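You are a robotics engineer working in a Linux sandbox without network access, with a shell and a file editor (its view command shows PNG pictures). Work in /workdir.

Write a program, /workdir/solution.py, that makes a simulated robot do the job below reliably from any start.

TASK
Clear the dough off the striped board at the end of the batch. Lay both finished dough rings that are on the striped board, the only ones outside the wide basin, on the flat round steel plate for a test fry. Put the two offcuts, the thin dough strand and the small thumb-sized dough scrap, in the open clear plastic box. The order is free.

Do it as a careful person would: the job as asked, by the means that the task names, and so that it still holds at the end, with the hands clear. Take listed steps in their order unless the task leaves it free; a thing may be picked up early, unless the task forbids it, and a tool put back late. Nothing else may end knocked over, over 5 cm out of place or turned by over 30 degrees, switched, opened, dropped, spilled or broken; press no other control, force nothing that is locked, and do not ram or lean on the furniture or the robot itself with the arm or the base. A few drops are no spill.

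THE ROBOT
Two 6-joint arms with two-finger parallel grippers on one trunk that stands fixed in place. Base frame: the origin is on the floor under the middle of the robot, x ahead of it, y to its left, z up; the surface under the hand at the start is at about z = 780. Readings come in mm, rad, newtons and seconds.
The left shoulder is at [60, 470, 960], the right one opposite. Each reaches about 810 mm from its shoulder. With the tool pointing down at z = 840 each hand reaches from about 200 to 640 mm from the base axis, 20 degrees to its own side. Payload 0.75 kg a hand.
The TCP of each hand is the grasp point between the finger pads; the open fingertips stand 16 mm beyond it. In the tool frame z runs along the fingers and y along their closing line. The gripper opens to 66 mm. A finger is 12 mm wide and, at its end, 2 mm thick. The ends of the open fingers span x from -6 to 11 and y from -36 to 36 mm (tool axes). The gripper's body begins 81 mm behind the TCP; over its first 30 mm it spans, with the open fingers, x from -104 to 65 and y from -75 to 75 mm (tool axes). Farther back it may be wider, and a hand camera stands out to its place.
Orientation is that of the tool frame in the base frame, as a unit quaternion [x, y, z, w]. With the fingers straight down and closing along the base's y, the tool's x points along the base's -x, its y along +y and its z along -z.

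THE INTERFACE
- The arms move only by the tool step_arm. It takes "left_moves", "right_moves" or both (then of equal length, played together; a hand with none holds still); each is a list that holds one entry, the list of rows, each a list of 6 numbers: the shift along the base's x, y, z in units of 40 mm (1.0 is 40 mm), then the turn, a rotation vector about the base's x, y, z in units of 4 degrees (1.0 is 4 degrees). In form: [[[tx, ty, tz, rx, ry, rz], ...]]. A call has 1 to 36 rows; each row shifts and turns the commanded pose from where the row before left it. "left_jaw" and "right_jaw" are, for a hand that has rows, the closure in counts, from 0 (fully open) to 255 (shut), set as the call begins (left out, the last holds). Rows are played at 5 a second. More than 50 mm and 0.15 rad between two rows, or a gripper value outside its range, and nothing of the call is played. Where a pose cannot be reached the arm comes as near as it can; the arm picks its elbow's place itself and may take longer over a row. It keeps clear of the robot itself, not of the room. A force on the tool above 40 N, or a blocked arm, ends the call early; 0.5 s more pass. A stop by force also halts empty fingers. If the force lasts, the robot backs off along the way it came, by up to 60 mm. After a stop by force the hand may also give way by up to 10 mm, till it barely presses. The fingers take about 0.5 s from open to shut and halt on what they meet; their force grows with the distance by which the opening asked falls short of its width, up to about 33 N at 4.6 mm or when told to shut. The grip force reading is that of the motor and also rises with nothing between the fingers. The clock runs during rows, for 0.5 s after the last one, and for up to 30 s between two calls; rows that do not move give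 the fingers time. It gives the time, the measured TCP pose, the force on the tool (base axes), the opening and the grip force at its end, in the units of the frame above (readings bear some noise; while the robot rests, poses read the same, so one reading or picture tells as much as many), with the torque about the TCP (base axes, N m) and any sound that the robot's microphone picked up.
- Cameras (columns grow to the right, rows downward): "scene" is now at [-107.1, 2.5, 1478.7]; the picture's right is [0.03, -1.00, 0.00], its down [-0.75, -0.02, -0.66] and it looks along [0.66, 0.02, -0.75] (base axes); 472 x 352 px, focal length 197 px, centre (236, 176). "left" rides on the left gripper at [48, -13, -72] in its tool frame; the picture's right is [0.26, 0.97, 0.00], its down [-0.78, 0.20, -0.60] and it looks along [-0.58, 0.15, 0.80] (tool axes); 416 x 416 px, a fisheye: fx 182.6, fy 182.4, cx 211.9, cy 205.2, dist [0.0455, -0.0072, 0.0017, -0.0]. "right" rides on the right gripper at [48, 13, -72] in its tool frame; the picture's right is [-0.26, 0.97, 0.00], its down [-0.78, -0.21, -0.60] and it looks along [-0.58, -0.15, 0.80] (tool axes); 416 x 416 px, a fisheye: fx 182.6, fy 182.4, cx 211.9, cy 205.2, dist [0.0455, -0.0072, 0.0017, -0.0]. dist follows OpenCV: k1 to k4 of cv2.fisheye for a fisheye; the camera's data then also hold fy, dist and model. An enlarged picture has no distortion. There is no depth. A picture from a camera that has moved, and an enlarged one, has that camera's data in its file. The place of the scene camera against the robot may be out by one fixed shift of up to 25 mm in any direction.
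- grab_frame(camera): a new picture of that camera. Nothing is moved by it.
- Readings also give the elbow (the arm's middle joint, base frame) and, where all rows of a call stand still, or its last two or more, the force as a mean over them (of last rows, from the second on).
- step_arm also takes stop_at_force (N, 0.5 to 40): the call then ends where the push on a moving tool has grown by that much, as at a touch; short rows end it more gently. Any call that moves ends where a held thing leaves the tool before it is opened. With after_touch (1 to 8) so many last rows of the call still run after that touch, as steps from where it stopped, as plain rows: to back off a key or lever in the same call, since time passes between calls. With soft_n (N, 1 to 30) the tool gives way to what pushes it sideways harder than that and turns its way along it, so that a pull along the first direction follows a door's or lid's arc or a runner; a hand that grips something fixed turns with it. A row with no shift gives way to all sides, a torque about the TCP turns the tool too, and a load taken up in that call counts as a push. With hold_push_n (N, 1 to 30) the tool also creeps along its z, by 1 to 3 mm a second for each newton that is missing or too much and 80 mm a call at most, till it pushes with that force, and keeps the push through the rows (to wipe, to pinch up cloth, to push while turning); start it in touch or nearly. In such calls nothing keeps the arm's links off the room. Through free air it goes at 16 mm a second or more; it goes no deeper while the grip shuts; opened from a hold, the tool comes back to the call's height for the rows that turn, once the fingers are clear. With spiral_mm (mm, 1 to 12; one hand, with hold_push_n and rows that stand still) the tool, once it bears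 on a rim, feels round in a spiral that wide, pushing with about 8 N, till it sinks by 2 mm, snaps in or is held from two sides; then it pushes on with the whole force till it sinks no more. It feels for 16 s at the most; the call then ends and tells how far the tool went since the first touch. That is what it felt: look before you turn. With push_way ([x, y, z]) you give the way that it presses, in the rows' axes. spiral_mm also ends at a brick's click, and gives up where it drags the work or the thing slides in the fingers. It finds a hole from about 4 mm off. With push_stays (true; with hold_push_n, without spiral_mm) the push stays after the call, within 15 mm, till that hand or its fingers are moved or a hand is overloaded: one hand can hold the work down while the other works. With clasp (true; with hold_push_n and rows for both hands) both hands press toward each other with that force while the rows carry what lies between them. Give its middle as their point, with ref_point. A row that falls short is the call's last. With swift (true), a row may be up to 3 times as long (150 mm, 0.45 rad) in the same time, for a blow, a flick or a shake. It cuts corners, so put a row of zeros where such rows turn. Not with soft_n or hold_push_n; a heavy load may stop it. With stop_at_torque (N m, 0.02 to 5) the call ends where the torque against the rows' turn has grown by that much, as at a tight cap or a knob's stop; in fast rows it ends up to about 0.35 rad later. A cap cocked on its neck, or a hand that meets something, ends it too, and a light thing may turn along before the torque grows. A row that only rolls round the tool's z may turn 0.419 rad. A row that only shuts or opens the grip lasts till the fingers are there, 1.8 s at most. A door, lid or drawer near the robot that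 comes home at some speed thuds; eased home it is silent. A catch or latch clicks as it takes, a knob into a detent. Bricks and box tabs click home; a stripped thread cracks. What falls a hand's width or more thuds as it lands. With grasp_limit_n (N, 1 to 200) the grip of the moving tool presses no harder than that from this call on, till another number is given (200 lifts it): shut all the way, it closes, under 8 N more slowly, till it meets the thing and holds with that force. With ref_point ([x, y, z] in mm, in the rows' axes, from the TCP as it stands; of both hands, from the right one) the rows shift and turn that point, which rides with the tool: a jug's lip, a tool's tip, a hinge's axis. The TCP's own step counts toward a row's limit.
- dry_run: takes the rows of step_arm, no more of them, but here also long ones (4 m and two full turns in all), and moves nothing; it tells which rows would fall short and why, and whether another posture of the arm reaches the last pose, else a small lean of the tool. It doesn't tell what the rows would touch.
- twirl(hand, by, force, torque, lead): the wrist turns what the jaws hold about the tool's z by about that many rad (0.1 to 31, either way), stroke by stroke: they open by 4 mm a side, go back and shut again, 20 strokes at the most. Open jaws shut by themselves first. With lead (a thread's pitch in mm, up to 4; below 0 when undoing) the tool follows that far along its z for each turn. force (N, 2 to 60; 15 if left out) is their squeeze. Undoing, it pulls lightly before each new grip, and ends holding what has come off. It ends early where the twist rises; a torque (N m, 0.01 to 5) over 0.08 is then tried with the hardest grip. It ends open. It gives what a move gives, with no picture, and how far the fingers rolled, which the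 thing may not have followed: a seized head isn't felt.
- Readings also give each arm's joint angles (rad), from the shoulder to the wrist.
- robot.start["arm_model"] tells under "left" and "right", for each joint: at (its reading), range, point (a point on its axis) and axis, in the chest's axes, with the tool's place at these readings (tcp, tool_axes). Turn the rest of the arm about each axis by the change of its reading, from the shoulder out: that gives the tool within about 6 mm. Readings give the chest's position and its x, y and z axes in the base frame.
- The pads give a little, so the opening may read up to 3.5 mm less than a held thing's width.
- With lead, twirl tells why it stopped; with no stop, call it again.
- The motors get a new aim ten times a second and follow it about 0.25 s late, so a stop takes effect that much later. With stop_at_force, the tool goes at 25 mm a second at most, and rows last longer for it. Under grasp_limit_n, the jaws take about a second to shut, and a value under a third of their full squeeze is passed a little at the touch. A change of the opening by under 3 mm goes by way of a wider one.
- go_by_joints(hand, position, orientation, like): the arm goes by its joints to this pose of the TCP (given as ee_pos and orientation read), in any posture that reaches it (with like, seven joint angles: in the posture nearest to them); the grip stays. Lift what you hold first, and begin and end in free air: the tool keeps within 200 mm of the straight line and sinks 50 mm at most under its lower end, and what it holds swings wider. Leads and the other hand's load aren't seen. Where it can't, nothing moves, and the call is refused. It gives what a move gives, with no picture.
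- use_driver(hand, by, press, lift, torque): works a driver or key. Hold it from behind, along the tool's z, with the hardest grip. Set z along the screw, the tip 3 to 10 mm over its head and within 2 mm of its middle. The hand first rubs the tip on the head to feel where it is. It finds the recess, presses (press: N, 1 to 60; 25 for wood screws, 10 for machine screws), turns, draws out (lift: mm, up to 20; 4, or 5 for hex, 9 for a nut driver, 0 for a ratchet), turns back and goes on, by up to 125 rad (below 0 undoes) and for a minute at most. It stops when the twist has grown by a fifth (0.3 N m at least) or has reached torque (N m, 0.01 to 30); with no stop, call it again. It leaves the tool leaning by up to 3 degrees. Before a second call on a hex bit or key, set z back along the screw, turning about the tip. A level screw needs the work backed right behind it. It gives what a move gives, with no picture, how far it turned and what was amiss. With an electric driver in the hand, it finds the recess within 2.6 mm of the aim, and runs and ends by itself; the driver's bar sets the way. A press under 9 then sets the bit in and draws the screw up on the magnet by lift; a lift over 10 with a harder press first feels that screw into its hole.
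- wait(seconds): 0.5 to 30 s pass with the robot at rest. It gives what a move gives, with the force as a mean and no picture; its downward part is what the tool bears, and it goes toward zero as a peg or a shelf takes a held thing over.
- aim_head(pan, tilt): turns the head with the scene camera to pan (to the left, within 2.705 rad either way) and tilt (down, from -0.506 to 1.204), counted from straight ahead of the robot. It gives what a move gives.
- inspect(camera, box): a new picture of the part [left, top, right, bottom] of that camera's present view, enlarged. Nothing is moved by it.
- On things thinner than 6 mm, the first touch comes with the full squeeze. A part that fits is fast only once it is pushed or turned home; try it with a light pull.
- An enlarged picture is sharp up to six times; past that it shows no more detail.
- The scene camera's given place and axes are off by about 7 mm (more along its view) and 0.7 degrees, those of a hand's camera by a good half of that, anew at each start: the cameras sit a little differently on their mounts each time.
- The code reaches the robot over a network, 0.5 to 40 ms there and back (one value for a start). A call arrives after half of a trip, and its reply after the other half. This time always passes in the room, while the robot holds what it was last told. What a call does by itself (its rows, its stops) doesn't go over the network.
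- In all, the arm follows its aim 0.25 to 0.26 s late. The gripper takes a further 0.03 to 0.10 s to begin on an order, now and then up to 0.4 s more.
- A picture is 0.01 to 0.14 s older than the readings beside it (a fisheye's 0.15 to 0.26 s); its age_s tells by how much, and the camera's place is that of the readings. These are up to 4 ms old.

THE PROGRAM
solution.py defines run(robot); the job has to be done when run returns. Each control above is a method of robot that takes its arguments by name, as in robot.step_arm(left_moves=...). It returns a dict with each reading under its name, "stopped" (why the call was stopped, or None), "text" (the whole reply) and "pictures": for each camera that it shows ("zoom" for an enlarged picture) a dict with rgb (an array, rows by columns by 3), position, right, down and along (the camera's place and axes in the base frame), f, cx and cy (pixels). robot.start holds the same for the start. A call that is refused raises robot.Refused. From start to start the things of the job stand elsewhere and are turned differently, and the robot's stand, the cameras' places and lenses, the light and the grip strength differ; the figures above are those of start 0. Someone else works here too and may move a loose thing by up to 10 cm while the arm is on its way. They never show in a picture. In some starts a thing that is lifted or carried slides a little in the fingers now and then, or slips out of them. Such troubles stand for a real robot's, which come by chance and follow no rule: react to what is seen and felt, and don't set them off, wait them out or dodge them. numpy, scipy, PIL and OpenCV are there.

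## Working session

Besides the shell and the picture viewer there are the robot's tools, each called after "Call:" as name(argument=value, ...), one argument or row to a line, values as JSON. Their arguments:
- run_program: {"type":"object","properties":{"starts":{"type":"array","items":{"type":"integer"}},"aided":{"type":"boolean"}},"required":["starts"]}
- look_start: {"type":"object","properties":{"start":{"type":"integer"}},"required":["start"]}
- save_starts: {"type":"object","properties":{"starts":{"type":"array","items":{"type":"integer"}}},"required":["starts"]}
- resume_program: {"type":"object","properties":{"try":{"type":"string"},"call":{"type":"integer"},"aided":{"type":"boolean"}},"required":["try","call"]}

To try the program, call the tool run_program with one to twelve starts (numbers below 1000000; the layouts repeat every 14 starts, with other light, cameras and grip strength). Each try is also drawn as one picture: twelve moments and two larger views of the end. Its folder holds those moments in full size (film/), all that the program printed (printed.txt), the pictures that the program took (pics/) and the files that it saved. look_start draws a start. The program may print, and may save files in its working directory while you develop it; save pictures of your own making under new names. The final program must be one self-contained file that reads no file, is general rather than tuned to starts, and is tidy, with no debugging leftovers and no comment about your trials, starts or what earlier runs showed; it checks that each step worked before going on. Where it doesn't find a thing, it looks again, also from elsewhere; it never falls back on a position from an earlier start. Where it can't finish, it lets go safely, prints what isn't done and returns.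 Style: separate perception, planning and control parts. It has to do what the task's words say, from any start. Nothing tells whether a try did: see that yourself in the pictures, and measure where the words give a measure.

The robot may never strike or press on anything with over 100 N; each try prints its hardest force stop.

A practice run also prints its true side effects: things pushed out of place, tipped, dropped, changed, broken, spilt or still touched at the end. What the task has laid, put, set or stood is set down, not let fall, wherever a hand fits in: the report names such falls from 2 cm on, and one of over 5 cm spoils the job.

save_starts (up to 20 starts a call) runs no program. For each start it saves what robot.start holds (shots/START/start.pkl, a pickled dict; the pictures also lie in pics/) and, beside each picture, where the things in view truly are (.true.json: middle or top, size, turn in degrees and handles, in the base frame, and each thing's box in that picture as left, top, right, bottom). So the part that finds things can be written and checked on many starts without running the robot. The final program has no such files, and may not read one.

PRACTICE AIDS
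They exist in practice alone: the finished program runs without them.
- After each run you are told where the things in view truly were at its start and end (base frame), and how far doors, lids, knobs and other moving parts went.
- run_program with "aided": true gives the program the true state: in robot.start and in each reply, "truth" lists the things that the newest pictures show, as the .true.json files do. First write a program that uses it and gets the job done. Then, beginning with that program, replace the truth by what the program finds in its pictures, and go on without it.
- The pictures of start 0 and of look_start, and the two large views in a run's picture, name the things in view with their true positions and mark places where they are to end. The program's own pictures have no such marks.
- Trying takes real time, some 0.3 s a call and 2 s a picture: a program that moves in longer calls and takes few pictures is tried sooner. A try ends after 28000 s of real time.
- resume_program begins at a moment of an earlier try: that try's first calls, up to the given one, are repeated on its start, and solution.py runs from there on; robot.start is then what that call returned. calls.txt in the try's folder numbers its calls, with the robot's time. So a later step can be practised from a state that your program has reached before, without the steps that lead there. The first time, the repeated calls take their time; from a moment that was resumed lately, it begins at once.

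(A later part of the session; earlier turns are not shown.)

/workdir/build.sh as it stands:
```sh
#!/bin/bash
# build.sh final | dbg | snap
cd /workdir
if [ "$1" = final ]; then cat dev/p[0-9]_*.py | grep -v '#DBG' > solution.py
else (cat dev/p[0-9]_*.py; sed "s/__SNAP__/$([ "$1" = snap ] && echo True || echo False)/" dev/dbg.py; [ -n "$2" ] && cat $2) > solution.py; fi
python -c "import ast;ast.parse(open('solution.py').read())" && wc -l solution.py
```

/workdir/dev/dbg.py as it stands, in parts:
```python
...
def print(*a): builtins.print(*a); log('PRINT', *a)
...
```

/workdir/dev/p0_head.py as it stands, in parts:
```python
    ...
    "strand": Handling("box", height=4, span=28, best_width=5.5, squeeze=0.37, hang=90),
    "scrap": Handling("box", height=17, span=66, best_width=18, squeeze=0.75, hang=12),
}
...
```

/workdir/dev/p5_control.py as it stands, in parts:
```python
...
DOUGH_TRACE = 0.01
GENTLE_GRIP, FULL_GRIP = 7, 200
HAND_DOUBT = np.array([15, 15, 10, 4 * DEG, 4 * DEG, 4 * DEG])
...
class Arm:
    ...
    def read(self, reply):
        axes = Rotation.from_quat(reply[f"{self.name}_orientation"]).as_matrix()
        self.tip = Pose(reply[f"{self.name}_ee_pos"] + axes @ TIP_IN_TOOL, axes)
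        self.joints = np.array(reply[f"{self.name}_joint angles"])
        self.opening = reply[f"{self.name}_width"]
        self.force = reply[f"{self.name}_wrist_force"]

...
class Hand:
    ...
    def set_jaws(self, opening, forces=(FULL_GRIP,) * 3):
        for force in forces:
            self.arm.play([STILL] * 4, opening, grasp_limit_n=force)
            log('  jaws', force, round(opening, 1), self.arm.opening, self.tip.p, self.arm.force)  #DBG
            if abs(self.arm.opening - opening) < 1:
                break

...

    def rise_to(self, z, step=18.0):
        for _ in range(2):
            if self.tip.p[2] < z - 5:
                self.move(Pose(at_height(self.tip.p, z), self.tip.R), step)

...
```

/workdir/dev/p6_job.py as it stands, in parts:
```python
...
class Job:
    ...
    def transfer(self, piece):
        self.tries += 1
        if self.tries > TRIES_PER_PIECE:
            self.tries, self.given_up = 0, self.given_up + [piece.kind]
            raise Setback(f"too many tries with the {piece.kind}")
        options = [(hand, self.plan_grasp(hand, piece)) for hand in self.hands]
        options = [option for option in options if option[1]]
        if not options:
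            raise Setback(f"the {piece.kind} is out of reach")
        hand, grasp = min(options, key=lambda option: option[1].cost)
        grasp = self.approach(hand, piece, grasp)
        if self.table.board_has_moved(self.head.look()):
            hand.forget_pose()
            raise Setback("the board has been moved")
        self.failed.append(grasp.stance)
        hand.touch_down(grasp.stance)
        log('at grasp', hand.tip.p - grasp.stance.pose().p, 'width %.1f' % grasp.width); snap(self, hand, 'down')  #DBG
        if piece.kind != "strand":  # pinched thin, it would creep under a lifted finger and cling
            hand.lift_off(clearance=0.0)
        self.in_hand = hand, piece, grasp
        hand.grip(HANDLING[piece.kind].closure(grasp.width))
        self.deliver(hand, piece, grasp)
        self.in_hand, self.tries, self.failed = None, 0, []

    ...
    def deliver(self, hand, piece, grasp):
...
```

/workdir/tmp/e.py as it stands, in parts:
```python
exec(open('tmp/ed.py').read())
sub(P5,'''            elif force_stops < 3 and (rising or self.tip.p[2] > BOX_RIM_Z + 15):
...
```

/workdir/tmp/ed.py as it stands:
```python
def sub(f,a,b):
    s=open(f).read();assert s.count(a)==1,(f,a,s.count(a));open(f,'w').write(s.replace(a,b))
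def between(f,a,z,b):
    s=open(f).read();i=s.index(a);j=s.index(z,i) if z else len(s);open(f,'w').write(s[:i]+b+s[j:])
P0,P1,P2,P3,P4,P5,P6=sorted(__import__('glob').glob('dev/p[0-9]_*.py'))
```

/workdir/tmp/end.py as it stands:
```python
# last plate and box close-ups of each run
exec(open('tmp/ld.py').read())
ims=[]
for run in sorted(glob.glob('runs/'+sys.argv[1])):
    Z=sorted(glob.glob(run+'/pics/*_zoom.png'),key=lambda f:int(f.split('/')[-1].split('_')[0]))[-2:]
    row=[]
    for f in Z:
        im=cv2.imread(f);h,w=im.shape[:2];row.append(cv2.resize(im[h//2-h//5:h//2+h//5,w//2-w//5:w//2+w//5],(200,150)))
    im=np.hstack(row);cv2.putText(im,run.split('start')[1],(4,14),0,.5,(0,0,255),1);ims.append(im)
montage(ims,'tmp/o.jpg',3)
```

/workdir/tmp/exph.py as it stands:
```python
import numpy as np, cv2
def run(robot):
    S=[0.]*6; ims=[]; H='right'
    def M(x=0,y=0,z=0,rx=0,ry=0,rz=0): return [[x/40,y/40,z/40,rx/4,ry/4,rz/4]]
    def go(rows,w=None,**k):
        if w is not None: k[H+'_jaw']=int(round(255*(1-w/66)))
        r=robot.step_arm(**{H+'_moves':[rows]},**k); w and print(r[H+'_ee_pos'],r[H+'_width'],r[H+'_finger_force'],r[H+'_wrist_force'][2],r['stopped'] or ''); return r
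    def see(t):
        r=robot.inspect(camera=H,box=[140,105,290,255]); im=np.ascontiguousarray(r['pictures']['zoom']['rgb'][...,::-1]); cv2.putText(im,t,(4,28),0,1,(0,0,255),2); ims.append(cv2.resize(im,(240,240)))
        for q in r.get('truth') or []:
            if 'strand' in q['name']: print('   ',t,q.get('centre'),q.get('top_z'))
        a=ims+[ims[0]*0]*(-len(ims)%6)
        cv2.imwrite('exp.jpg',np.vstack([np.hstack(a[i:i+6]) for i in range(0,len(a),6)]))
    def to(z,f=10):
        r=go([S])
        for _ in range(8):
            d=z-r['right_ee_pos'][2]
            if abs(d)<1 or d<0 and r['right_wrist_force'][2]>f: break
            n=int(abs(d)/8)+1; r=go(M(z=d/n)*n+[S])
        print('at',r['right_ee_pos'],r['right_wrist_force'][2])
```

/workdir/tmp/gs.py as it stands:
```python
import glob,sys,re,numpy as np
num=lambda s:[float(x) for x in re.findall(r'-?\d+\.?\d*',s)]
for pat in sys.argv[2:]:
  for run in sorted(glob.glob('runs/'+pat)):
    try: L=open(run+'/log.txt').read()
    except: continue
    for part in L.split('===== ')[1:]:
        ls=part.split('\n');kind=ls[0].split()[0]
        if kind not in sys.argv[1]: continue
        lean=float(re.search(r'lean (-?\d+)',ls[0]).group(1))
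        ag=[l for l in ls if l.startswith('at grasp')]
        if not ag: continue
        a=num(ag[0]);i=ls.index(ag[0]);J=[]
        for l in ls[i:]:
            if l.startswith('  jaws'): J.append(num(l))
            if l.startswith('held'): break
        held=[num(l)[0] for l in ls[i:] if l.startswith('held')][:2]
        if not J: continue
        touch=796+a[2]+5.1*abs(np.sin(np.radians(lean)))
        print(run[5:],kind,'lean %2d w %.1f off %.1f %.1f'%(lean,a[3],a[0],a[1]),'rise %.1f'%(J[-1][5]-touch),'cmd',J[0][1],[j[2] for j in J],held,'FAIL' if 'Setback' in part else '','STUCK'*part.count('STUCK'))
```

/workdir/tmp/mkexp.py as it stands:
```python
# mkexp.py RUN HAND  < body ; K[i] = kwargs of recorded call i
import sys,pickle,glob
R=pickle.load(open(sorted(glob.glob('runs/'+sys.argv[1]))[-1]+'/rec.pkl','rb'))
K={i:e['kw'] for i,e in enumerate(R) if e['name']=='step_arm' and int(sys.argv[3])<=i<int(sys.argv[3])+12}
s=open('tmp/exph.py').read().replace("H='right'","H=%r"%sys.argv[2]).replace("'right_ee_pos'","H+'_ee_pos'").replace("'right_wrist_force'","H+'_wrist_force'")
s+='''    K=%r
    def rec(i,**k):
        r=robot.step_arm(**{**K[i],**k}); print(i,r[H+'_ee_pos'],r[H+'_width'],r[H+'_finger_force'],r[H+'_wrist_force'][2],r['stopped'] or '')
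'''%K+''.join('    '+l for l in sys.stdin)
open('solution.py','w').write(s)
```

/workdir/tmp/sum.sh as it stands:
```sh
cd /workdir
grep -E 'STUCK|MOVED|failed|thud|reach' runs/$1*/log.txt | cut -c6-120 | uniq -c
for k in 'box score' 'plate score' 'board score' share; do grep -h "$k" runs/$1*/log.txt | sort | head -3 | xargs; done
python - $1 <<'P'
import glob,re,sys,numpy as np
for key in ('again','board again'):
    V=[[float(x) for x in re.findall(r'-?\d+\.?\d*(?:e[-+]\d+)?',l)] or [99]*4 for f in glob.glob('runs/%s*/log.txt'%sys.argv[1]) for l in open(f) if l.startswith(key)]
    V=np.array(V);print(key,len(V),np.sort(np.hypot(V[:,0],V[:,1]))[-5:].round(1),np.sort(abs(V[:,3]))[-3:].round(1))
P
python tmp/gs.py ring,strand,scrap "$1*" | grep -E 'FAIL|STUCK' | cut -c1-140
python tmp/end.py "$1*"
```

Call:
resume_program(
  try="053_start1005",
  call=169,
)

```text
start 1005: the program ran to its end; ended at 217 s after 15 calls; force stops 0; side effects: none; picture: runs/054_start1005/film.png
truly, at the start (base frame, mm): steel plate top [400.0, 170.0, 784.0], turned -90.0 degrees; dough ring middle [480.0, 10.0, 798.0]; dough strand middle [541.0, -140.0, 798.0]; food box middle [319.0, -33.0, 810.0], turned -174.0 degrees; dough scrap middle [498.0, -221.0, 804.0]; steel plate middle [400.0, 170.0, 792.0], turned -90.0 degrees; pail lid middle [601.0, 419.0, 1048.0], turned -90.0 degrees; pail handle middle [536.0, 502.0, 982.0], turned to -0.0 degrees (shut 0.0, open 200.0); white pail middle [601.0, 419.0, 916.0], turned -90.0 degrees; striped board middle [540.0, -107.0, 788.0], turned -90.0 degrees
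truly, at the end (base frame, mm): steel plate top [400.0, 170.0, 784.0], turned -90.0 degrees; dough ring middle [397.0, 202.0, 786.0]; dough strand middle [298.0, -42.0, 788.0]; food box middle [319.0, -33.0, 810.0], turned -174.0 degrees; dough scrap middle [494.0, -218.0, 805.0]; striped board middle [540.0, -107.0, 788.0], turned -90.0 degrees; dough lump middle [780.0, -212.0, 812.0]; steel mixing bowl middle [785.0, -252.0, 821.0], turned -90.0 degrees; pail handle middle [536.0, 502.0, 982.0], turned to -0.0 degrees (shut 0.0, open 200.0); pail lid middle [601.0, 419.0, 1048.0], turned -90.0 degrees; lid middle [400.0, -570.0, 798.0], turned -90.0 degrees; steel plate middle [400.0, 170.0, 792.0], turned -90.0 degrees; bottle cap middle [340.0, 700.0, 1028.0], turned -90.0 degrees; white pail middle [601.0, 419.0, 916.0], turned -90.0 degrees; green water bottle middle [340.0, 700.0, 907.0], turned -90.0 degrees
truly, parts that move: pail handle turns from 0 (shut) to 200 (open) degrees: -0 at the start, -0 to -0 on the way, -0 at the end
[497.8, -209.0, 812.2] 21.4 1.1 3.0 
191.5 21.4 0.5
192.8 21.4 0.4
194.6 16.4 2.2
15.8 0.7 None
15.8 1.0
[498.0, -209.8, 817.7] 35.8 0.1 4.7
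```

View /workdir/runs/054_start1005/exp.jpg

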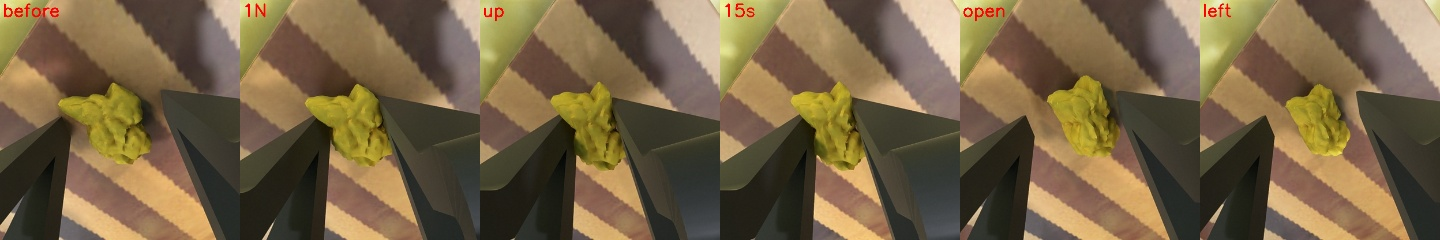

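```bash
cd /workdir && cat > tmp/body1.txt <<'E'
see('before')
t=robot.start['time_s']
def pr(r): print(round(r['time_s']-t,1),r[H+'_width'],r[H+'_finger_force'],(r['stopped'] or '')[:60],end=' | ')
pr(go([S]*4,0.01,grasp_limit_n=LIM)); see('shut')
pr(go([S]*4))
pr(go(M(z=10)*3+[S]*3)); see('up')
for k in range(5): pr(robot.wait(seconds=4))
see('20s')
go(M(z=-7)*4+[S]*2); go([S]*4,36,grasp_limit_n=200); see('open'); go(M(z=7)*5+[S]); see('left')
E
sed 's/LIM/1/' tmp/body1.txt | python tmp/mkexp.py 052_start11 left 87
```

```text
(no output)
```

Call:
resume_program(
  try="052_start11",
  call=86,
)

```text
start 11: the program ran to its end; ended at 134 s after 17 calls; force stops 0; side effects: none; picture: runs/055_start11/film.png
truly, at the start (base frame, mm): dough ring middle [560.0, 10.0, 798.0]; steel plate top [400.0, 170.0, 784.0], turned -90.0 degrees; dough ring middle [480.0, 10.0, 798.0]; dough strand middle [541.0, -140.0, 798.0]; food box middle [319.0, -33.0, 810.0], turned -174.0 degrees; dough scrap middle [498.0, -221.0, 804.0]; pail lid middle [600.0, 420.0, 1048.0], turned -90.0 degrees; pail handle middle [536.0, 502.0, 982.0], turned to -0.0 degrees (shut 0.0, open 200.0); steel plate middle [400.0, 170.0, 792.0], turned -90.0 degrees; white pail middle [600.0, 420.0, 916.0], turned -90.0 degrees; striped board middle [540.0, -107.0, 788.0], turned -90.0 degrees; hanging ring middle [537.0, 55.0, 785.0], turned to -0.4 degrees (shut -1.0, open 100.0); small steel dish middle [774.0, 300.0, 869.0], turned -90.0 degrees; small steel tin lid middle [773.0, 305.0, 846.0], turned -90.0 degrees; bottle cap middle [340.0, 700.0, 1028.0], turned -90.0 degrees; small steel tin middle [773.0, 305.0, 815.0], turned -90.0 degrees
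truly, at the end (base frame, mm): dough ring middle [381.0, 177.0, 786.0]; steel plate top [400.0, 170.0, 784.0], turned -90.0 degrees; dough ring middle [499.0, 28.0, 799.0]; dough strand middle [541.0, -140.0, 798.0]; food box middle [319.0, -33.0, 810.0], turned -174.0 degrees; dough scrap middle [498.0, -221.0, 804.0]; hanging ring middle [537.0, 55.0, 785.0], turned to -0.4 degrees (shut -1.0, open 100.0); striped board middle [540.0, -107.0, 788.0], turned -90.0 degrees; steel plate middle [400.0, 170.0, 792.0], turned -90.0 degrees; dough lump middle [780.0, -212.0, 812.0]; steel mixing bowl middle [785.0, -252.0, 821.0], turned -90.0 degrees; small steel dish middle [774.0, 300.0, 869.0], turned -90.0 degrees; small steel tin middle [773.0, 305.0, 815.0], turned -90.0 degrees; small steel tin lid middle [773.0, 305.0, 846.0], turned -90.0 degrees; lid middle [400.0, -570.0, 798.0], turned -90.0 degrees; white pail middle [600.0, 420.0, 916.0], turned -90.0 degrees
truly, parts that move: pail handle turns from 0 (shut) to 200 (open) degrees: -0 at the start, -0 to -0 on the way, -0 at the end; hanging ring turns from -1 (shut) to 100 (open) degrees: -0.4 at the start, -0.4 to -0.4 on the way, -0.4 at the end
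[479.4, 4.8, 815.5] 0.0 15.0 4.5 
6.7 0.0 15.0  | 8.1 0.0 15.0  | 9.9 0.0 14.3  | 14.5 0.0 14.0  | 19.0 0.0 14.6  | 23.5 0.0 14.2  | 28.1 0.0 14.3  | 32.6 0.0 14.0  | [481.4, 5.5, 820.4] 36.0 0.0 4.1
```

```bash
cd /workdir && sed 's/LIM/1.5/' tmp/body1.txt | python tmp/mkexp.py 053_start1012 right 178
```

```text
(no output)
```

Call:
resume_program(
  try="053_start1012",
  call=177,
)

```text
start 1012: the program ran to its end; ended at 231 s after 17 calls; force stops 0; side effects: none; picture: runs/056_start1012/film.png
truly, at the start (base frame, mm): steel plate top [350.0, 220.0, 784.0], turned -90.0 degrees; dough ring middle [430.0, 60.0, 798.0]; dough strand middle [491.0, -90.0, 798.0]; food box middle [264.0, -160.0, 810.0], turned 109.0 degrees; dough scrap middle [448.0, -171.0, 804.0]; steel plate middle [350.0, 220.0, 792.0], turned -90.0 degrees; pail lid middle [551.0, 469.0, 1048.0], turned -90.0 degrees; striped board middle [490.0, -57.0, 788.0], turned -90.0 degrees; white pail middle [551.0, 469.0, 916.0], turned -90.0 degrees; pail handle middle [486.0, 552.0, 982.0], turned to -0.0 degrees (shut 0.0, open 200.0); small steel dish middle [724.0, 350.0, 869.0], turned -90.0 degrees; small steel tin lid middle [723.0, 354.0, 846.0], turned -90.0 degrees
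truly, at the end (base frame, mm): steel plate top [350.0, 220.0, 784.0], turned -90.0 degrees; dough ring middle [383.0, 220.0, 787.0]; dough strand middle [258.0, -152.0, 787.0]; food box middle [264.0, -160.0, 810.0], turned 109.0 degrees; dough scrap middle [452.0, -166.0, 806.0]; striped board middle [490.0, -57.0, 788.0], turned -90.0 degrees; dough lump middle [730.0, -162.0, 812.0]; steel mixing bowl middle [735.0, -202.0, 821.0], turned -90.0 degrees; pail lid middle [551.0, 469.0, 1048.0], turned -90.0 degrees; pail handle middle [486.0, 552.0, 982.0], turned to -0.0 degrees (shut 0.0, open 200.0); steel plate middle [350.0, 220.0, 792.0], turned -90.0 degrees; lid middle [350.0, -520.0, 798.0], turned -90.0 degrees; white pail middle [551.0, 469.0, 916.0], turned -90.0 degrees
truly, parts that move: pail handle turns from 0 (shut) to 200 (open) degrees: -0 at the start, -0 to -0 on the way, -0 at the end
[447.6, -165.9, 811.7] 29.8 1.4 2.8 
6.1 29.8 1.4  | 7.4 29.8 0.5  | 9.1 17.2 1.3  | 13.6 11.4 1.4  | 18.2 11.4 1.4  | 22.7 11.4 1.8  | 27.2 11.4 1.2  | 31.7 11.4 1.0  | [447.3, -164.9, 817.2] 36.4 0.0 1.9
```

Call:
resume_program(
  try="051_start312",
  call=170,
)

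```text
start 312: the program ran to its end; ended at 222 s after 17 calls; force stops 0; side effects: none; picture: runs/057_start312/film.png
truly, at the start (base frame, mm): steel plate top [350.0, 220.0, 784.0], turned -90.0 degrees; dough ring middle [430.0, 60.0, 798.0]; dough strand middle [491.0, -90.0, 798.0]; food box middle [264.0, -160.0, 810.0], turned 109.0 degrees; dough scrap middle [448.0, -171.0, 804.0]; steel plate middle [350.0, 220.0, 792.0], turned -90.0 degrees; pail lid middle [551.0, 469.0, 1048.0], turned -90.0 degrees; striped board middle [490.0, -57.0, 788.0], turned -90.0 degrees; white pail middle [551.0, 469.0, 916.0], turned -90.0 degrees; pail handle middle [486.0, 552.0, 982.0], turned to -0.0 degrees (shut 0.0, open 200.0); small steel dish middle [724.0, 350.0, 869.0], turned -90.0 degrees; small steel tin lid middle [723.0, 354.0, 846.0], turned -90.0 degrees; small steel tin middle [723.0, 354.0, 815.0], turned -90.0 degrees
truly, at the end (base frame, mm): steel plate top [350.0, 220.0, 784.0], turned -90.0 degrees; dough ring middle [377.0, 214.0, 786.0]; dough strand middle [267.0, -171.0, 787.0]; food box middle [264.0, -160.0, 810.0], turned 109.0 degrees; dough scrap middle [443.0, -165.0, 806.0]; striped board middle [490.0, -57.0, 788.0], turned -90.0 degrees; dough lump middle [730.0, -162.0, 812.0]; steel mixing bowl middle [735.0, -202.0, 821.0], turned -90.0 degrees; pail lid middle [551.0, 469.0, 1048.0], turned -90.0 degrees; pail handle middle [486.0, 552.0, 982.0], turned to -0.0 degrees (shut 0.0, open 200.0); steel plate middle [350.0, 220.0, 792.0], turned -90.0 degrees; lid middle [350.0, -520.0, 798.0], turned -90.0 degrees; white pail middle [551.0, 469.0, 916.0], turned -90.0 degrees; bottle cap middle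 [290.0, 750.0, 1028.0], turned -90.0 degrees
truly, parts that move: pail handle turns from 0 (shut) to 200 (open) degrees: -0 at the start, -0 to -0 on the way, -0 at the end
[446.0, -164.4, 811.7] 18.8 0.9 6.5 
2.8 18.8 0.9  | 4.2 18.8 1.3  | 6.0 15.1 1.5  | 10.5 14.8 0.7  | 15.1 14.8 0.9  | 19.6 14.8 0.6  | 24.1 14.8 1.0  | 28.7 14.8 0.9  | [447.7, -165.5, 817.5] 36.0 0.1 4.1
```

```bash
cd /workdir && python -c "
import cv2,glob,numpy as np
cv2.imwrite('tmp/o.jpg',np.vstack([cv2.resize(cv2.imread(f),(1200,200)) for f in sorted(glob.glob('runs/05[567]_*/exp.jpg'))]))"
```

```text
(no output)
```

View /workdir/tmp/o.jpg

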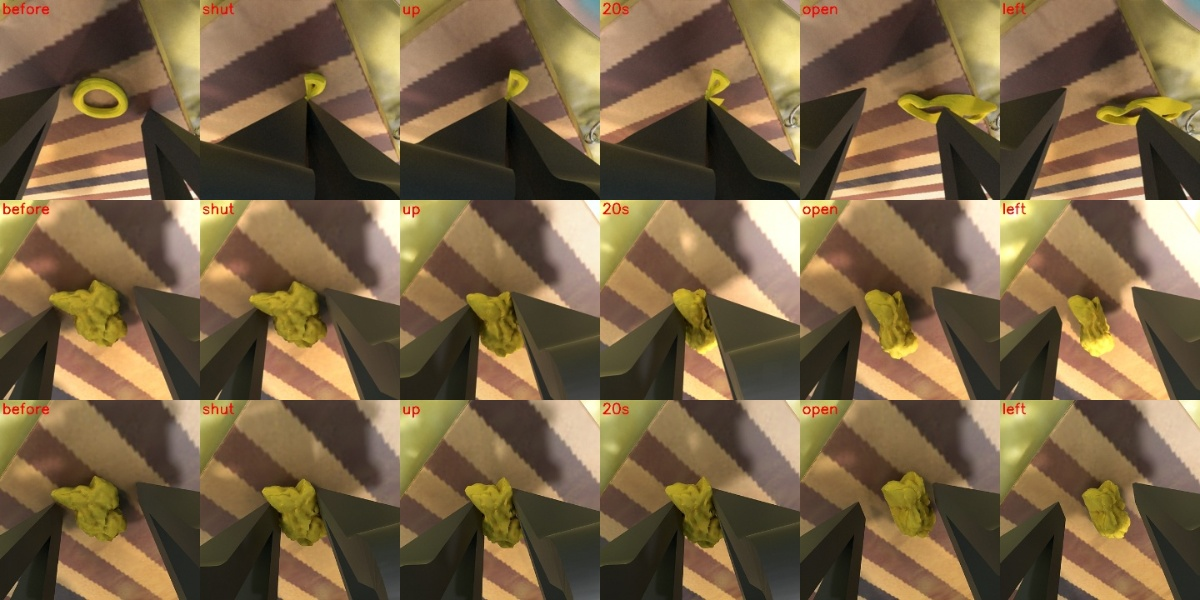

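```bash
cd /workdir && mkdir -p tmp/bak53 && cp dev/p*.py tmp/bak53/ && python - <<'E'
exec(open('tmp/ed.py').read())
sub(P5,"GENTLE_GRIP, FULL_GRIP = 7, 200","LIGHT_GRIP, GENTLE_GRIP, FULL_GRIP = 1.5, 7, 200")
sub(P5,'''    def rise_to(self''','''    def keep_pressing(self):
        """Let the jaws follow thick dough as it yields, so that it cannot work loose."""
        self.set_jaws(self.arm.opening / 2, (LIGHT_GRIP,) * 2)

    def rise_to(self''')
sub(P6,'''        self.deliver(hand, piece, grasp)
''','''        if piece.kind == "scrap":
            hand.keep_pressing()
        self.deliver(hand, piece, grasp)
''')
sub(P0,"best_width=18, squeeze=0.75","best_width=18, squeeze=0.85")
E
./build.sh dbg
```

```text
1541 solution.py
```

Call:
run_program(
  starts=[1005,1012,312,11,1014,1015,1016,1022],
)

```text
start 1005: the program ran to its end; ended at 254 s after 225 calls; force stops 0; side effects: none; picture: runs/058_start1005/film.png
truly, at the start (base frame, mm): steel plate top [400.0, 170.0, 784.0], turned -90.0 degrees; dough ring middle [480.0, 10.0, 798.0]; dough strand middle [541.0, -140.0, 798.0]; food box middle [319.0, -33.0, 810.0], turned -174.0 degrees; dough scrap middle [498.0, -221.0, 804.0]; steel plate middle [400.0, 170.0, 792.0], turned -90.0 degrees; pail lid middle [601.0, 419.0, 1048.0], turned -90.0 degrees; pail handle middle [536.0, 502.0, 982.0], turned to -0.0 degrees (shut 0.0, open 200.0); white pail middle [601.0, 419.0, 916.0], turned -90.0 degrees; striped board middle [540.0, -107.0, 788.0], turned -90.0 degrees
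truly, at the end (base frame, mm): dough ring middle [390.0, 144.0, 786.0]; steel plate top [399.0, 170.0, 784.0], turned -90.0 degrees; dough ring middle [388.0, 198.0, 786.0]; dough strand middle [310.0, -39.0, 788.0]; food box middle [325.0, -32.0, 810.0], turned -174.0 degrees; dough scrap middle [341.0, -34.0, 793.0]; pail lid middle [601.0, 419.0, 1048.0], turned -90.0 degrees; steel plate middle [399.0, 170.0, 792.0], turned -90.0 degrees; bottle cap middle [340.0, 700.0, 1028.0], turned -90.0 degrees; white pail middle [601.0, 419.0, 916.0], turned -90.0 degrees; lid middle [400.0, -570.0, 798.0], turned -90.0 degrees; green water bottle middle [340.0, 700.0, 907.0], turned -90.0 degrees
truly, parts that move: pail handle turns from 0 (shut) to 200 (open) degrees: -0 at the start, -0 to -0 on the way, -0 at the end; hanging ring turns from -1 (shut) to 100 (open) degrees: -0.4 at the start, -0.4 to -0.4 on the way, -0.4 at the end
Setback: the board has been moved
Freeing dough that clings to the right hand.

start 1012: the program ran to its end; ended at 214 s after 193 calls; force stops 0; side effects: none; picture: runs/058_start1012/film.png
truly, at the start (base frame, mm): steel plate top [350.0, 220.0, 784.0], turned -90.0 degrees; dough ring middle [430.0, 60.0, 798.0]; dough strand middle [491.0, -90.0, 798.0]; food box middle [264.0, -160.0, 810.0], turned 109.0 degrees; dough scrap middle [448.0, -171.0, 804.0]; steel plate middle [350.0, 220.0, 792.0], turned -90.0 degrees; pail lid middle [551.0, 469.0, 1048.0], turned -90.0 degrees; striped board middle [490.0, -57.0, 788.0], turned -90.0 degrees; white pail middle [551.0, 469.0, 916.0], turned -90.0 degrees; pail handle middle [486.0, 552.0, 982.0], turned to -0.0 degrees (shut 0.0, open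 200.0); small steel dish middle [724.0, 350.0, 869.0], turned -90.0 degrees; small steel tin lid middle [723.0, 354.0, 846.0], turned -90.0 degrees
truly, at the end (base frame, mm): dough ring middle [325.0, 233.0, 786.0]; steel plate top [350.0, 220.0, 784.0], turned -90.0 degrees; dough ring middle [370.0, 199.0, 786.0]; dough strand middle [267.0, -177.0, 787.0]; food box middle [264.0, -160.0, 810.0], turned 109.0 degrees; dough scrap middle [253.0, -130.0, 791.0]; pail lid middle [551.0, 469.0, 1048.0], turned -90.0 degrees; pail handle middle [486.0, 552.0, 982.0], turned to -0.0 degrees (shut 0.0, open 200.0); steel plate middle [350.0, 220.0, 792.0], turned -90.0 degrees; lid middle [350.0, -520.0, 798.0], turned -90.0 degrees; white pail middle [551.0, 469.0, 916.0], turned -90.0 degrees; hanging ring middle [487.0, 105.0, 785.0], turned to -0.4 degrees (shut -1.0, open 100.0)
truly, parts that move: pail handle turns from 0 (shut) to 200 (open) degrees: -0 at the start, -0 to -0 on the way, -0 at the end; hanging ring turns from -1 (shut) to 100 (open) degrees: -0.4 at the start, -0.4 to -0.4 on the way, -0.4 at the end

start 312: the program ran to its end; ended at 231 s after 206 calls; force stops 0; side effects: none; picture: runs/058_start312/film.png
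truly, at the start (base frame, mm): steel plate top [350.0, 220.0, 784.0], turned -90.0 degrees; dough ring middle [430.0, 60.0, 798.0]; dough strand middle [491.0, -90.0, 798.0]; food box middle [264.0, -160.0, 810.0], turned 109.0 degrees; dough scrap middle [448.0, -171.0, 804.0]; steel plate middle [350.0, 220.0, 792.0], turned -90.0 degrees; pail lid middle [551.0, 469.0, 1048.0], turned -90.0 degrees; striped board middle [490.0, -57.0, 788.0], turned -90.0 degrees; white pail middle [551.0, 469.0, 916.0], turned -90.0 degrees; pail handle middle [486.0, 552.0, 982.0], turned to -0.0 degrees (shut 0.0, open 200.0); small steel dish middle [724.0, 350.0, 869.0], turned -90.0 degrees; small steel tin lid middle [723.0, 354.0, 846.0], turned -90.0 degrees; small steel tin middle [723.0, 354.0, 815.0], turned -90.0 degrees
truly, at the end (base frame, mm): dough ring middle [325.0, 226.0, 787.0]; steel plate top [350.0, 220.0, 784.0], turned -90.0 degrees; dough ring middle [377.0, 214.0, 786.0]; dough strand middle [268.0, -178.0, 789.0]; food box middle [264.0, -160.0, 810.0], turned 109.0 degrees; dough scrap middle [258.0, -138.0, 793.0]; pail lid middle [551.0, 469.0, 1048.0], turned -90.0 degrees; pail handle middle [486.0, 552.0, 982.0], turned to -0.0 degrees (shut 0.0, open 200.0); steel plate middle [350.0, 220.0, 792.0], turned -90.0 degrees; lid middle [350.0, -520.0, 798.0], turned -90.0 degrees; white pail middle [551.0, 469.0, 916.0], turned -90.0 degrees; bottle cap middle [290.0, 750.0, 1028.0], turned -90.0 degrees; hanging ring middle [487.0, 105.0, 785.0], turned to -0.4 degrees (shut -1.0, open 100.0)
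truly, parts that move: pail handle turns from 0 (shut) to 200 (open) degrees: -0 at the start, -0 to -0 on the way, -0 at the end; hanging ring turns from -1 (shut) to 100 (open) degrees: -0.4 at the start, -0.4 to -0.4 on the way, -0.4 at the end
Freeing dough that clings to the right hand.

start 11: the program ran to its end; ended at 228 s after 197 calls; force stops 0; side effects: none; picture: runs/058_start11/film.png
truly, at the start (base frame, mm): dough ring middle [560.0, 10.0, 798.0]; steel plate top [400.0, 170.0, 784.0], turned -90.0 degrees; dough ring middle [480.0, 10.0, 798.0]; dough strand middle [541.0, -140.0, 798.0]; food box middle [319.0, -33.0, 810.0], turned -174.0 degrees; dough scrap middle [498.0, -221.0, 804.0]; pail lid middle [600.0, 420.0, 1048.0], turned -90.0 degrees; pail handle middle [536.0, 502.0, 982.0], turned to -0.0 degrees (shut 0.0, open 200.0); steel plate middle [400.0, 170.0, 792.0], turned -90.0 degrees; white pail middle [600.0, 420.0, 916.0], turned -90.0 degrees; striped board middle [540.0, -107.0, 788.0], turned -90.0 degrees; hanging ring middle [537.0, 55.0, 785.0], turned to -0.4 degrees (shut -1.0, open 100.0); small steel dish middle [774.0, 300.0, 869.0], turned -90.0 degrees; small steel tin lid middle [773.0, 305.0, 846.0], turned -90.0 degrees; bottle cap middle [340.0, 700.0, 1028.0], turned -90.0 degrees; small steel tin middle [773.0, 305.0, 815.0], turned -90.0 degrees
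truly, at the end (base frame, mm): dough ring middle [380.0, 178.0, 786.0]; steel plate top [400.0, 170.0, 784.0], turned -90.0 degrees; dough ring middle [430.0, 155.0, 786.0]; dough strand middle [308.0, -41.0, 786.0]; food box middle [319.0, -33.0, 810.0], turned -174.0 degrees; dough scrap middle [336.0, -34.0, 793.0]; pail handle middle [536.0, 502.0, 982.0], turned to -0.0 degrees (shut 0.0, open 200.0); pail lid middle [600.0, 420.0, 1048.0], turned -90.0 degrees; steel plate middle [400.0, 170.0, 792.0], turned -90.0 degrees; white pail middle [600.0, 420.0, 916.0], turned -90.0 degrees; lid middle [400.0, -570.0, 798.0], turned -90.0 degrees; green water bottle middle [340.0, 700.0, 907.0], turned -90.0 degrees
truly, parts that move: pail handle turns from 0 (shut) to 200 (open) degrees: -0 at the start, -0 to -0 on the way, -0 at the end; hanging ring turns from -1 (shut) to 100 (open) degrees: -0.4 at the start, -0.4 to -0.4 on the way, -0.4 at the end

start 1014: the program ran to its end; ended at 214 s after 190 calls; force stops 0; side effects: none; picture: runs/058_start1014/film.png
truly, at the start (base frame, mm): dough ring middle [510.0, 60.0, 798.0]; steel plate top [350.0, 220.0, 784.0], turned -90.0 degrees; dough ring middle [430.0, 60.0, 798.0]; dough strand middle [491.0, -90.0, 798.0]; food box middle [264.0, -194.0, 810.0], turned -84.0 degrees; dough scrap middle [448.0, -171.0, 804.0]; striped board middle [490.0, -57.0, 788.0], turned -90.0 degrees; steel plate middle [350.0, 220.0, 792.0], turned -90.0 degrees; pail lid middle [551.0, 469.0, 1048.0], turned -90.0 degrees; lid middle [350.0, -520.0, 798.0], turned -90.0 degrees; white pail middle [551.0, 469.0, 916.0], turned -90.0 degrees; pail handle middle [486.0, 552.0, 982.0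], turned to -0.0 degrees (shut 0.0, open 200.0)
truly, at the end (base frame, mm): dough ring middle [321.0, 231.0, 786.0]; steel plate top [350.0, 220.0, 784.0], turned -90.0 degrees; dough ring middle [368.0, 205.0, 786.0]; dough strand middle [257.0, -217.0, 787.0]; food box middle [264.0, -194.0, 810.0], turned -84.0 degrees; dough scrap middle [259.0, -161.0, 792.0]; pail lid middle [551.0, 469.0, 1048.0], turned -90.0 degrees; pail handle middle [486.0, 552.0, 982.0], turned to -0.0 degrees (shut 0.0, open 200.0); steel plate middle [350.0, 220.0, 792.0], turned -90.0 degrees; lid middle [350.0, -520.0, 798.0], turned -90.0 degrees; white pail middle [551.0, 469.0, 916.0], turned -90.0 degrees; bottle cap middle [290.0, 750.0, 1028.0], turned -90.0 degrees; hanging ring middle [487.0, 105.0, 785.0], turned to -0.4 degrees (shut -1.0, open 100.0)
truly, parts that move: pail handle turns from 0 (shut) to 200 (open) degrees: -0 at the start, -0 to -0 on the way, -0 at the end; hanging ring turns from -1 (shut) to 100 (open) degrees: -0.4 at the start, -0.4 to -0.4 on the way, -0.4 at the end

start 1015: the program ran to its end; ended at 218 s after 195 calls; force stops 0; side effects: none; picture: runs/058_start1015/film.png
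truly, at the start (base frame, mm): dough ring middle [510.0, 60.0, 798.0]; steel plate top [350.0, 220.0, 784.0], turned -90.0 degrees; dough ring middle [430.0, 60.0, 798.0]; dough strand middle [491.0, -90.0, 798.0]; food box middle [276.0, -220.0, 810.0], turned -109.0 degrees; dough scrap middle [448.0, -171.0, 804.0]; steel plate middle [350.0, 220.0, 792.0], turned -90.0 degrees; striped board middle [490.0, -57.0, 788.0], turned -90.0 degrees; pail lid middle [550.0, 470.0, 1048.0], turned -90.0 degrees; white pail middle [550.0, 470.0, 916.0], turned -90.0 degrees; lid middle [350.0, -520.0, 798.0], turned -90.0 degrees; pail handle middle [486.0, 552.0, 982.0], turned to -0.0 degrees (shut 0.0, open 200.0)
truly, at the end (base frame, mm): dough ring middle [320.0, 198.0, 793.0]; steel plate top [350.0, 220.0, 784.0], turned -90.0 degrees; dough ring middle [354.0, 244.0, 786.0]; dough strand middle [262.0, -240.0, 788.0]; food box middle [276.0, -220.0, 810.0], turned -109.0 degrees; dough scrap middle [288.0, -207.0, 794.0]; pail lid middle [550.0, 470.0, 1048.0], turned -90.0 degrees; pail handle middle [486.0, 552.0, 982.0], turned to -0.0 degrees (shut 0.0, open 200.0); steel plate middle [350.0, 220.0, 792.0], turned -90.0 degrees; lid middle [350.0, -520.0, 798.0], turned -90.0 degrees; white pail middle [550.0, 470.0, 916.0], turned -90.0 degrees; hanging ring middle [487.0, 105.0, 785.0], turned to -0.4 degrees (shut -1.0, open 100.0)
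truly, parts that move: pail handle turns from 0 (shut) to 200 (open) degrees: -0 at the start, -0 to -0 on the way, -0 at the end; hanging ring turns from -1 (shut) to 100 (open) degrees: -0.4 at the start, -0.4 to -0.4 on the way, -0.4 at the end

start 1016: the program ran to its end; ended at 227 s after 204 calls; force stops 0; side effects: none; picture: runs/058_start1016/film.png
truly, at the start (base frame, mm): steel plate top [350.0, 220.0, 784.0], turned -90.0 degrees; dough ring middle [430.0, 60.0, 798.0]; dough strand middle [491.0, -90.0, 798.0]; food box middle [264.0, -142.0, 810.0], turned -86.0 degrees; dough scrap middle [448.0, -171.0, 804.0]; steel plate middle [350.0, 220.0, 792.0], turned -90.0 degrees; striped board middle [490.0, -57.0, 788.0], turned -90.0 degrees; pail lid middle [550.0, 470.0, 1048.0], turned -90.0 degrees; white pail middle [550.0, 470.0, 916.0], turned -90.0 degrees; pail handle middle [486.0, 552.0, 982.0], turned to -0.0 degrees (shut 0.0, open 200.0); small steel dish middle [724.0, 350.0, 869.0], turned -90.0 degrees; small steel tin lid middle [723.0, 355.0, 846.0], turned -90.0 degrees; small steel tin middle [723.0, 355.0, 815.0], turned -90.0 degrees
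truly, at the end (base frame, mm): dough ring middle [322.0, 227.0, 786.0]; steel plate top [350.0, 220.0, 784.0], turned -90.0 degrees; dough ring middle [366.0, 201.0, 786.0]; dough strand middle [280.0, -162.0, 788.0]; food box middle [264.0, -137.0, 810.0], turned -86.0 degrees; dough scrap middle [263.0, -118.0, 794.0]; pail lid middle [550.0, 470.0, 1048.0], turned -90.0 degrees; pail handle middle [486.0, 552.0, 982.0], turned to -0.0 degrees (shut 0.0, open 200.0); steel plate middle [350.0, 220.0, 792.0], turned -90.0 degrees; lid middle [350.0, -520.0, 798.0], turned -90.0 degrees; white pail middle [550.0, 470.0, 916.0], turned -90.0 degrees; hanging ring middle [487.0, 105.0, 785.0], turned to -0.4 degrees (shut -1.0, open 100.0)
truly, parts that move: pail handle turns from 0 (shut) to 200 (open) degrees: -0 at the start, -0 to -0 on the way, -0 at the end; hanging ring turns from -1 (shut) to 100 (open) degrees: -0.4 at the start, -0.4 to -0.4 on the way, -0.4 at the end
Freeing dough that clings to the right hand.

start 1022: the program ran to its end; ended at 229 s after 202 calls; force stops 0; side effects: none; picture: runs/058_start1022/film.png
truly, at the start (base frame, mm): dough ring middle [560.0, -40.0, 798.0]; steel plate top [400.0, 120.0, 784.0], turned -90.0 degrees; dough ring middle [480.0, -40.0, 798.0]; dough strand middle [541.0, -190.0, 798.0]; food box middle [318.0, -309.0, 810.0], turned 50.0 degrees; dough scrap middle [498.0, -271.0, 804.0]; steel plate middle [400.0, 120.0, 792.0], turned -90.0 degrees; striped board middle [540.0, -157.0, 788.0], turned -90.0 degrees; pail lid middle [601.0, 369.0, 1048.0], turned -90.0 degrees; lid middle [400.0, -620.0, 798.0], turned -90.0 degrees; white pail middle [601.0, 369.0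, 916.0], turned -90.0 degrees; pail handle middle [536.0, 452.0, 982.0], turned to -0.0 degrees (shut 0.0, open 200.0)
truly, at the end (base frame, mm): steel plate top [400.0, 119.0, 784.0], turned -90.0 degrees; dough strand middle [309.0, -323.0, 787.0]; food box middle [318.0, -309.0, 810.0], turned 50.0 degrees; dough scrap middle [329.0, -300.0, 793.0]; pail handle middle [536.0, 452.0, 982.0], turned to -0.0 degrees (shut 0.0, open 200.0); pail lid middle [601.0, 369.0, 1048.0], turned -90.0 degrees; bottle cap middle [340.0, 650.0, 1028.0], turned -90.0 degrees; white pail middle [601.0, 369.0, 916.0], turned -90.0 degrees; steel plate middle [400.0, 119.0, 792.0], turned -90.0 degrees; green water bottle middle [340.0, 650.0, 907.0], turned -90.0 degrees; striped board middle [540.0, -157.0, 788.0], turned -90.0 degrees; lid middle [400.0, -620.0, 798.0], turned -90.0 degrees
truly, parts that move: pail handle turns from 0 (shut) to 200 (open) degrees: -0 at the start, -0 to -0 on the way, -0 at the end; hanging ring turns from -1 (shut) to 100 (open) degrees: -0.4 at the start, -0.4 to -0.4 on the way, -0.4 at the end
```

```bash
cd /workdir && bash tmp/sum.sh 058; python tmp/gs.py scrap "058*" | cut -c1-125; python - <<'E'
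import glob
for run in sorted(glob.glob('runs/058*')):
  for part in [p for p in open(f'{run}/log.txt').read().split('===== ') if p.startswith('scrap') and 'at grasp' in p]:
    ls=part[part.index('at grasp'):].split('\n')
    print(run[5:],[l.split()[-1] if l.startswith('  mv') else '*' for l in ls if l.startswith(('  mv','ODD'))][1:11])
E
```

```text
      1 058_start1005/log.txt:STUCK
      1 058_start1016/log.txt:STUCK
      1 058_start312/log.txt:STUCK
box score 0.73 box score 0.73 box score 0.76
plate score 0.63 plate score 0.64 plate score 0.67
board score 0.82 board score 0.82 board score 0.83
share 0.78 157 share 0.80 165 share 0.81 186
again 80 [3.6 3.8 4.1 4.2 4.2] [1.5 1.6 1.8]
board again 33 [ 6.3  6.3  6.7  9.  10. ] [ 2.5  6.  10. ]
058_start1005 strand lean 12 w 5.6 off -0.5 -0.6 rise 0.1 cmd 2.1 [1.6] [99.75, 113.5]  STUCK
058_start1016 strand lean 17 w 5.7 off -0.1 0.0 rise -0.3 cmd 2.1 [0.8, 1.1, 1.1, 1.1] [92.25, 83.0]  STUCK
058_start312 strand lean  7 w 7.3 off -0.1 -0.3 rise 0.2 cmd 2.7 [1.7, 1.7, 1.7, 1.7] [96.25, 86.25]  STUCK
058_start1005 scrap lean  0 w 22.3 off 0.3 -0.3 rise 0.1 cmd 19.0 [18.7, 15.4, 15.3] [331.25, 343.25]  
058_start1012 scrap lean  0 w 21.1 off 0.6 -0.2 rise 0.3 cmd 18.0 [16.2, 18.3, 11.4, 11.4] [343.25, 330.25]  
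058_start1014 scrap lean  0 w 21.8 off 0.5 -0.2 rise 0.0 cmd 18.5 [17.9, 12.7, 12.6] [349.0, 357.75]  
058_start1015 scrap lean  0 w 20.8 off -1.1 0.6 rise 0.3 cmd 17.6 [17.8, 17.8, 17.8] [323.0, 335.75]  
058_start1016 scrap lean  0 w 22.1 off 0.3 -1.4 rise 0.1 cmd 18.8 [18.6, 18.6, 18.6] [349.0, 351.0]  
058_start1022 scrap lean  0 w 26.1 off 1.2 0.6 rise -0.1 cmd 22.2 [22.7, 19.2, 19.2] [377.75, 385.0]  
058_start11 scrap lean  0 w 23.6 off -1.2 0.4 rise 0.1 cmd 20.0 [19.7, 14.1, 14.0] [289.0, 317.75]  
058_start312 scrap lean  0 w 21.7 off -0.2 0.6 rise 0.3 cmd 18.4 [18.6, 12.5, 12.2] [305.5, 309.5]  
058_start1005 ['15.2', '15.1', '15.1', '15.1', '15.1', '15.1', '33.1', '49.1', '49.1', '49.1']
058_start1012 ['11.3', '11.3', '11.3', '11.3', '11.3', '11.3', '29.2', '45.2', '45.2', '45.2']
058_start1014 ['12.5', '12.5', '12.5', '12.5', '12.5', '12.5', '30.4', '46.3', '46.3', '46.3']
058_start1015 ['14.1', '14.1', '14.1', '14.1', '14.1', '14.1', '31.8', '48.1', '48.1', '48.1']
058_start1016 ['12.9', '12.9', '12.9', '12.9', '12.9', '12.9', '30.8', '46.7', '46.7', '46.7']
058_start1022 ['15.4', '15.1', '15.1', '15.1', '15.1', '15.1', '33.2', '49.1', '49.1', '49.1']
058_start11 ['13.9', '13.9', '13.9', '13.9', '13.9', '13.9', '31.8', '47.7', '47.7', '47.7']
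058_start312 ['11.9', '11.9', '11.9', '11.9', '11.9', '11.9', '29.9', '46.1', '46.1', '46.1']
```

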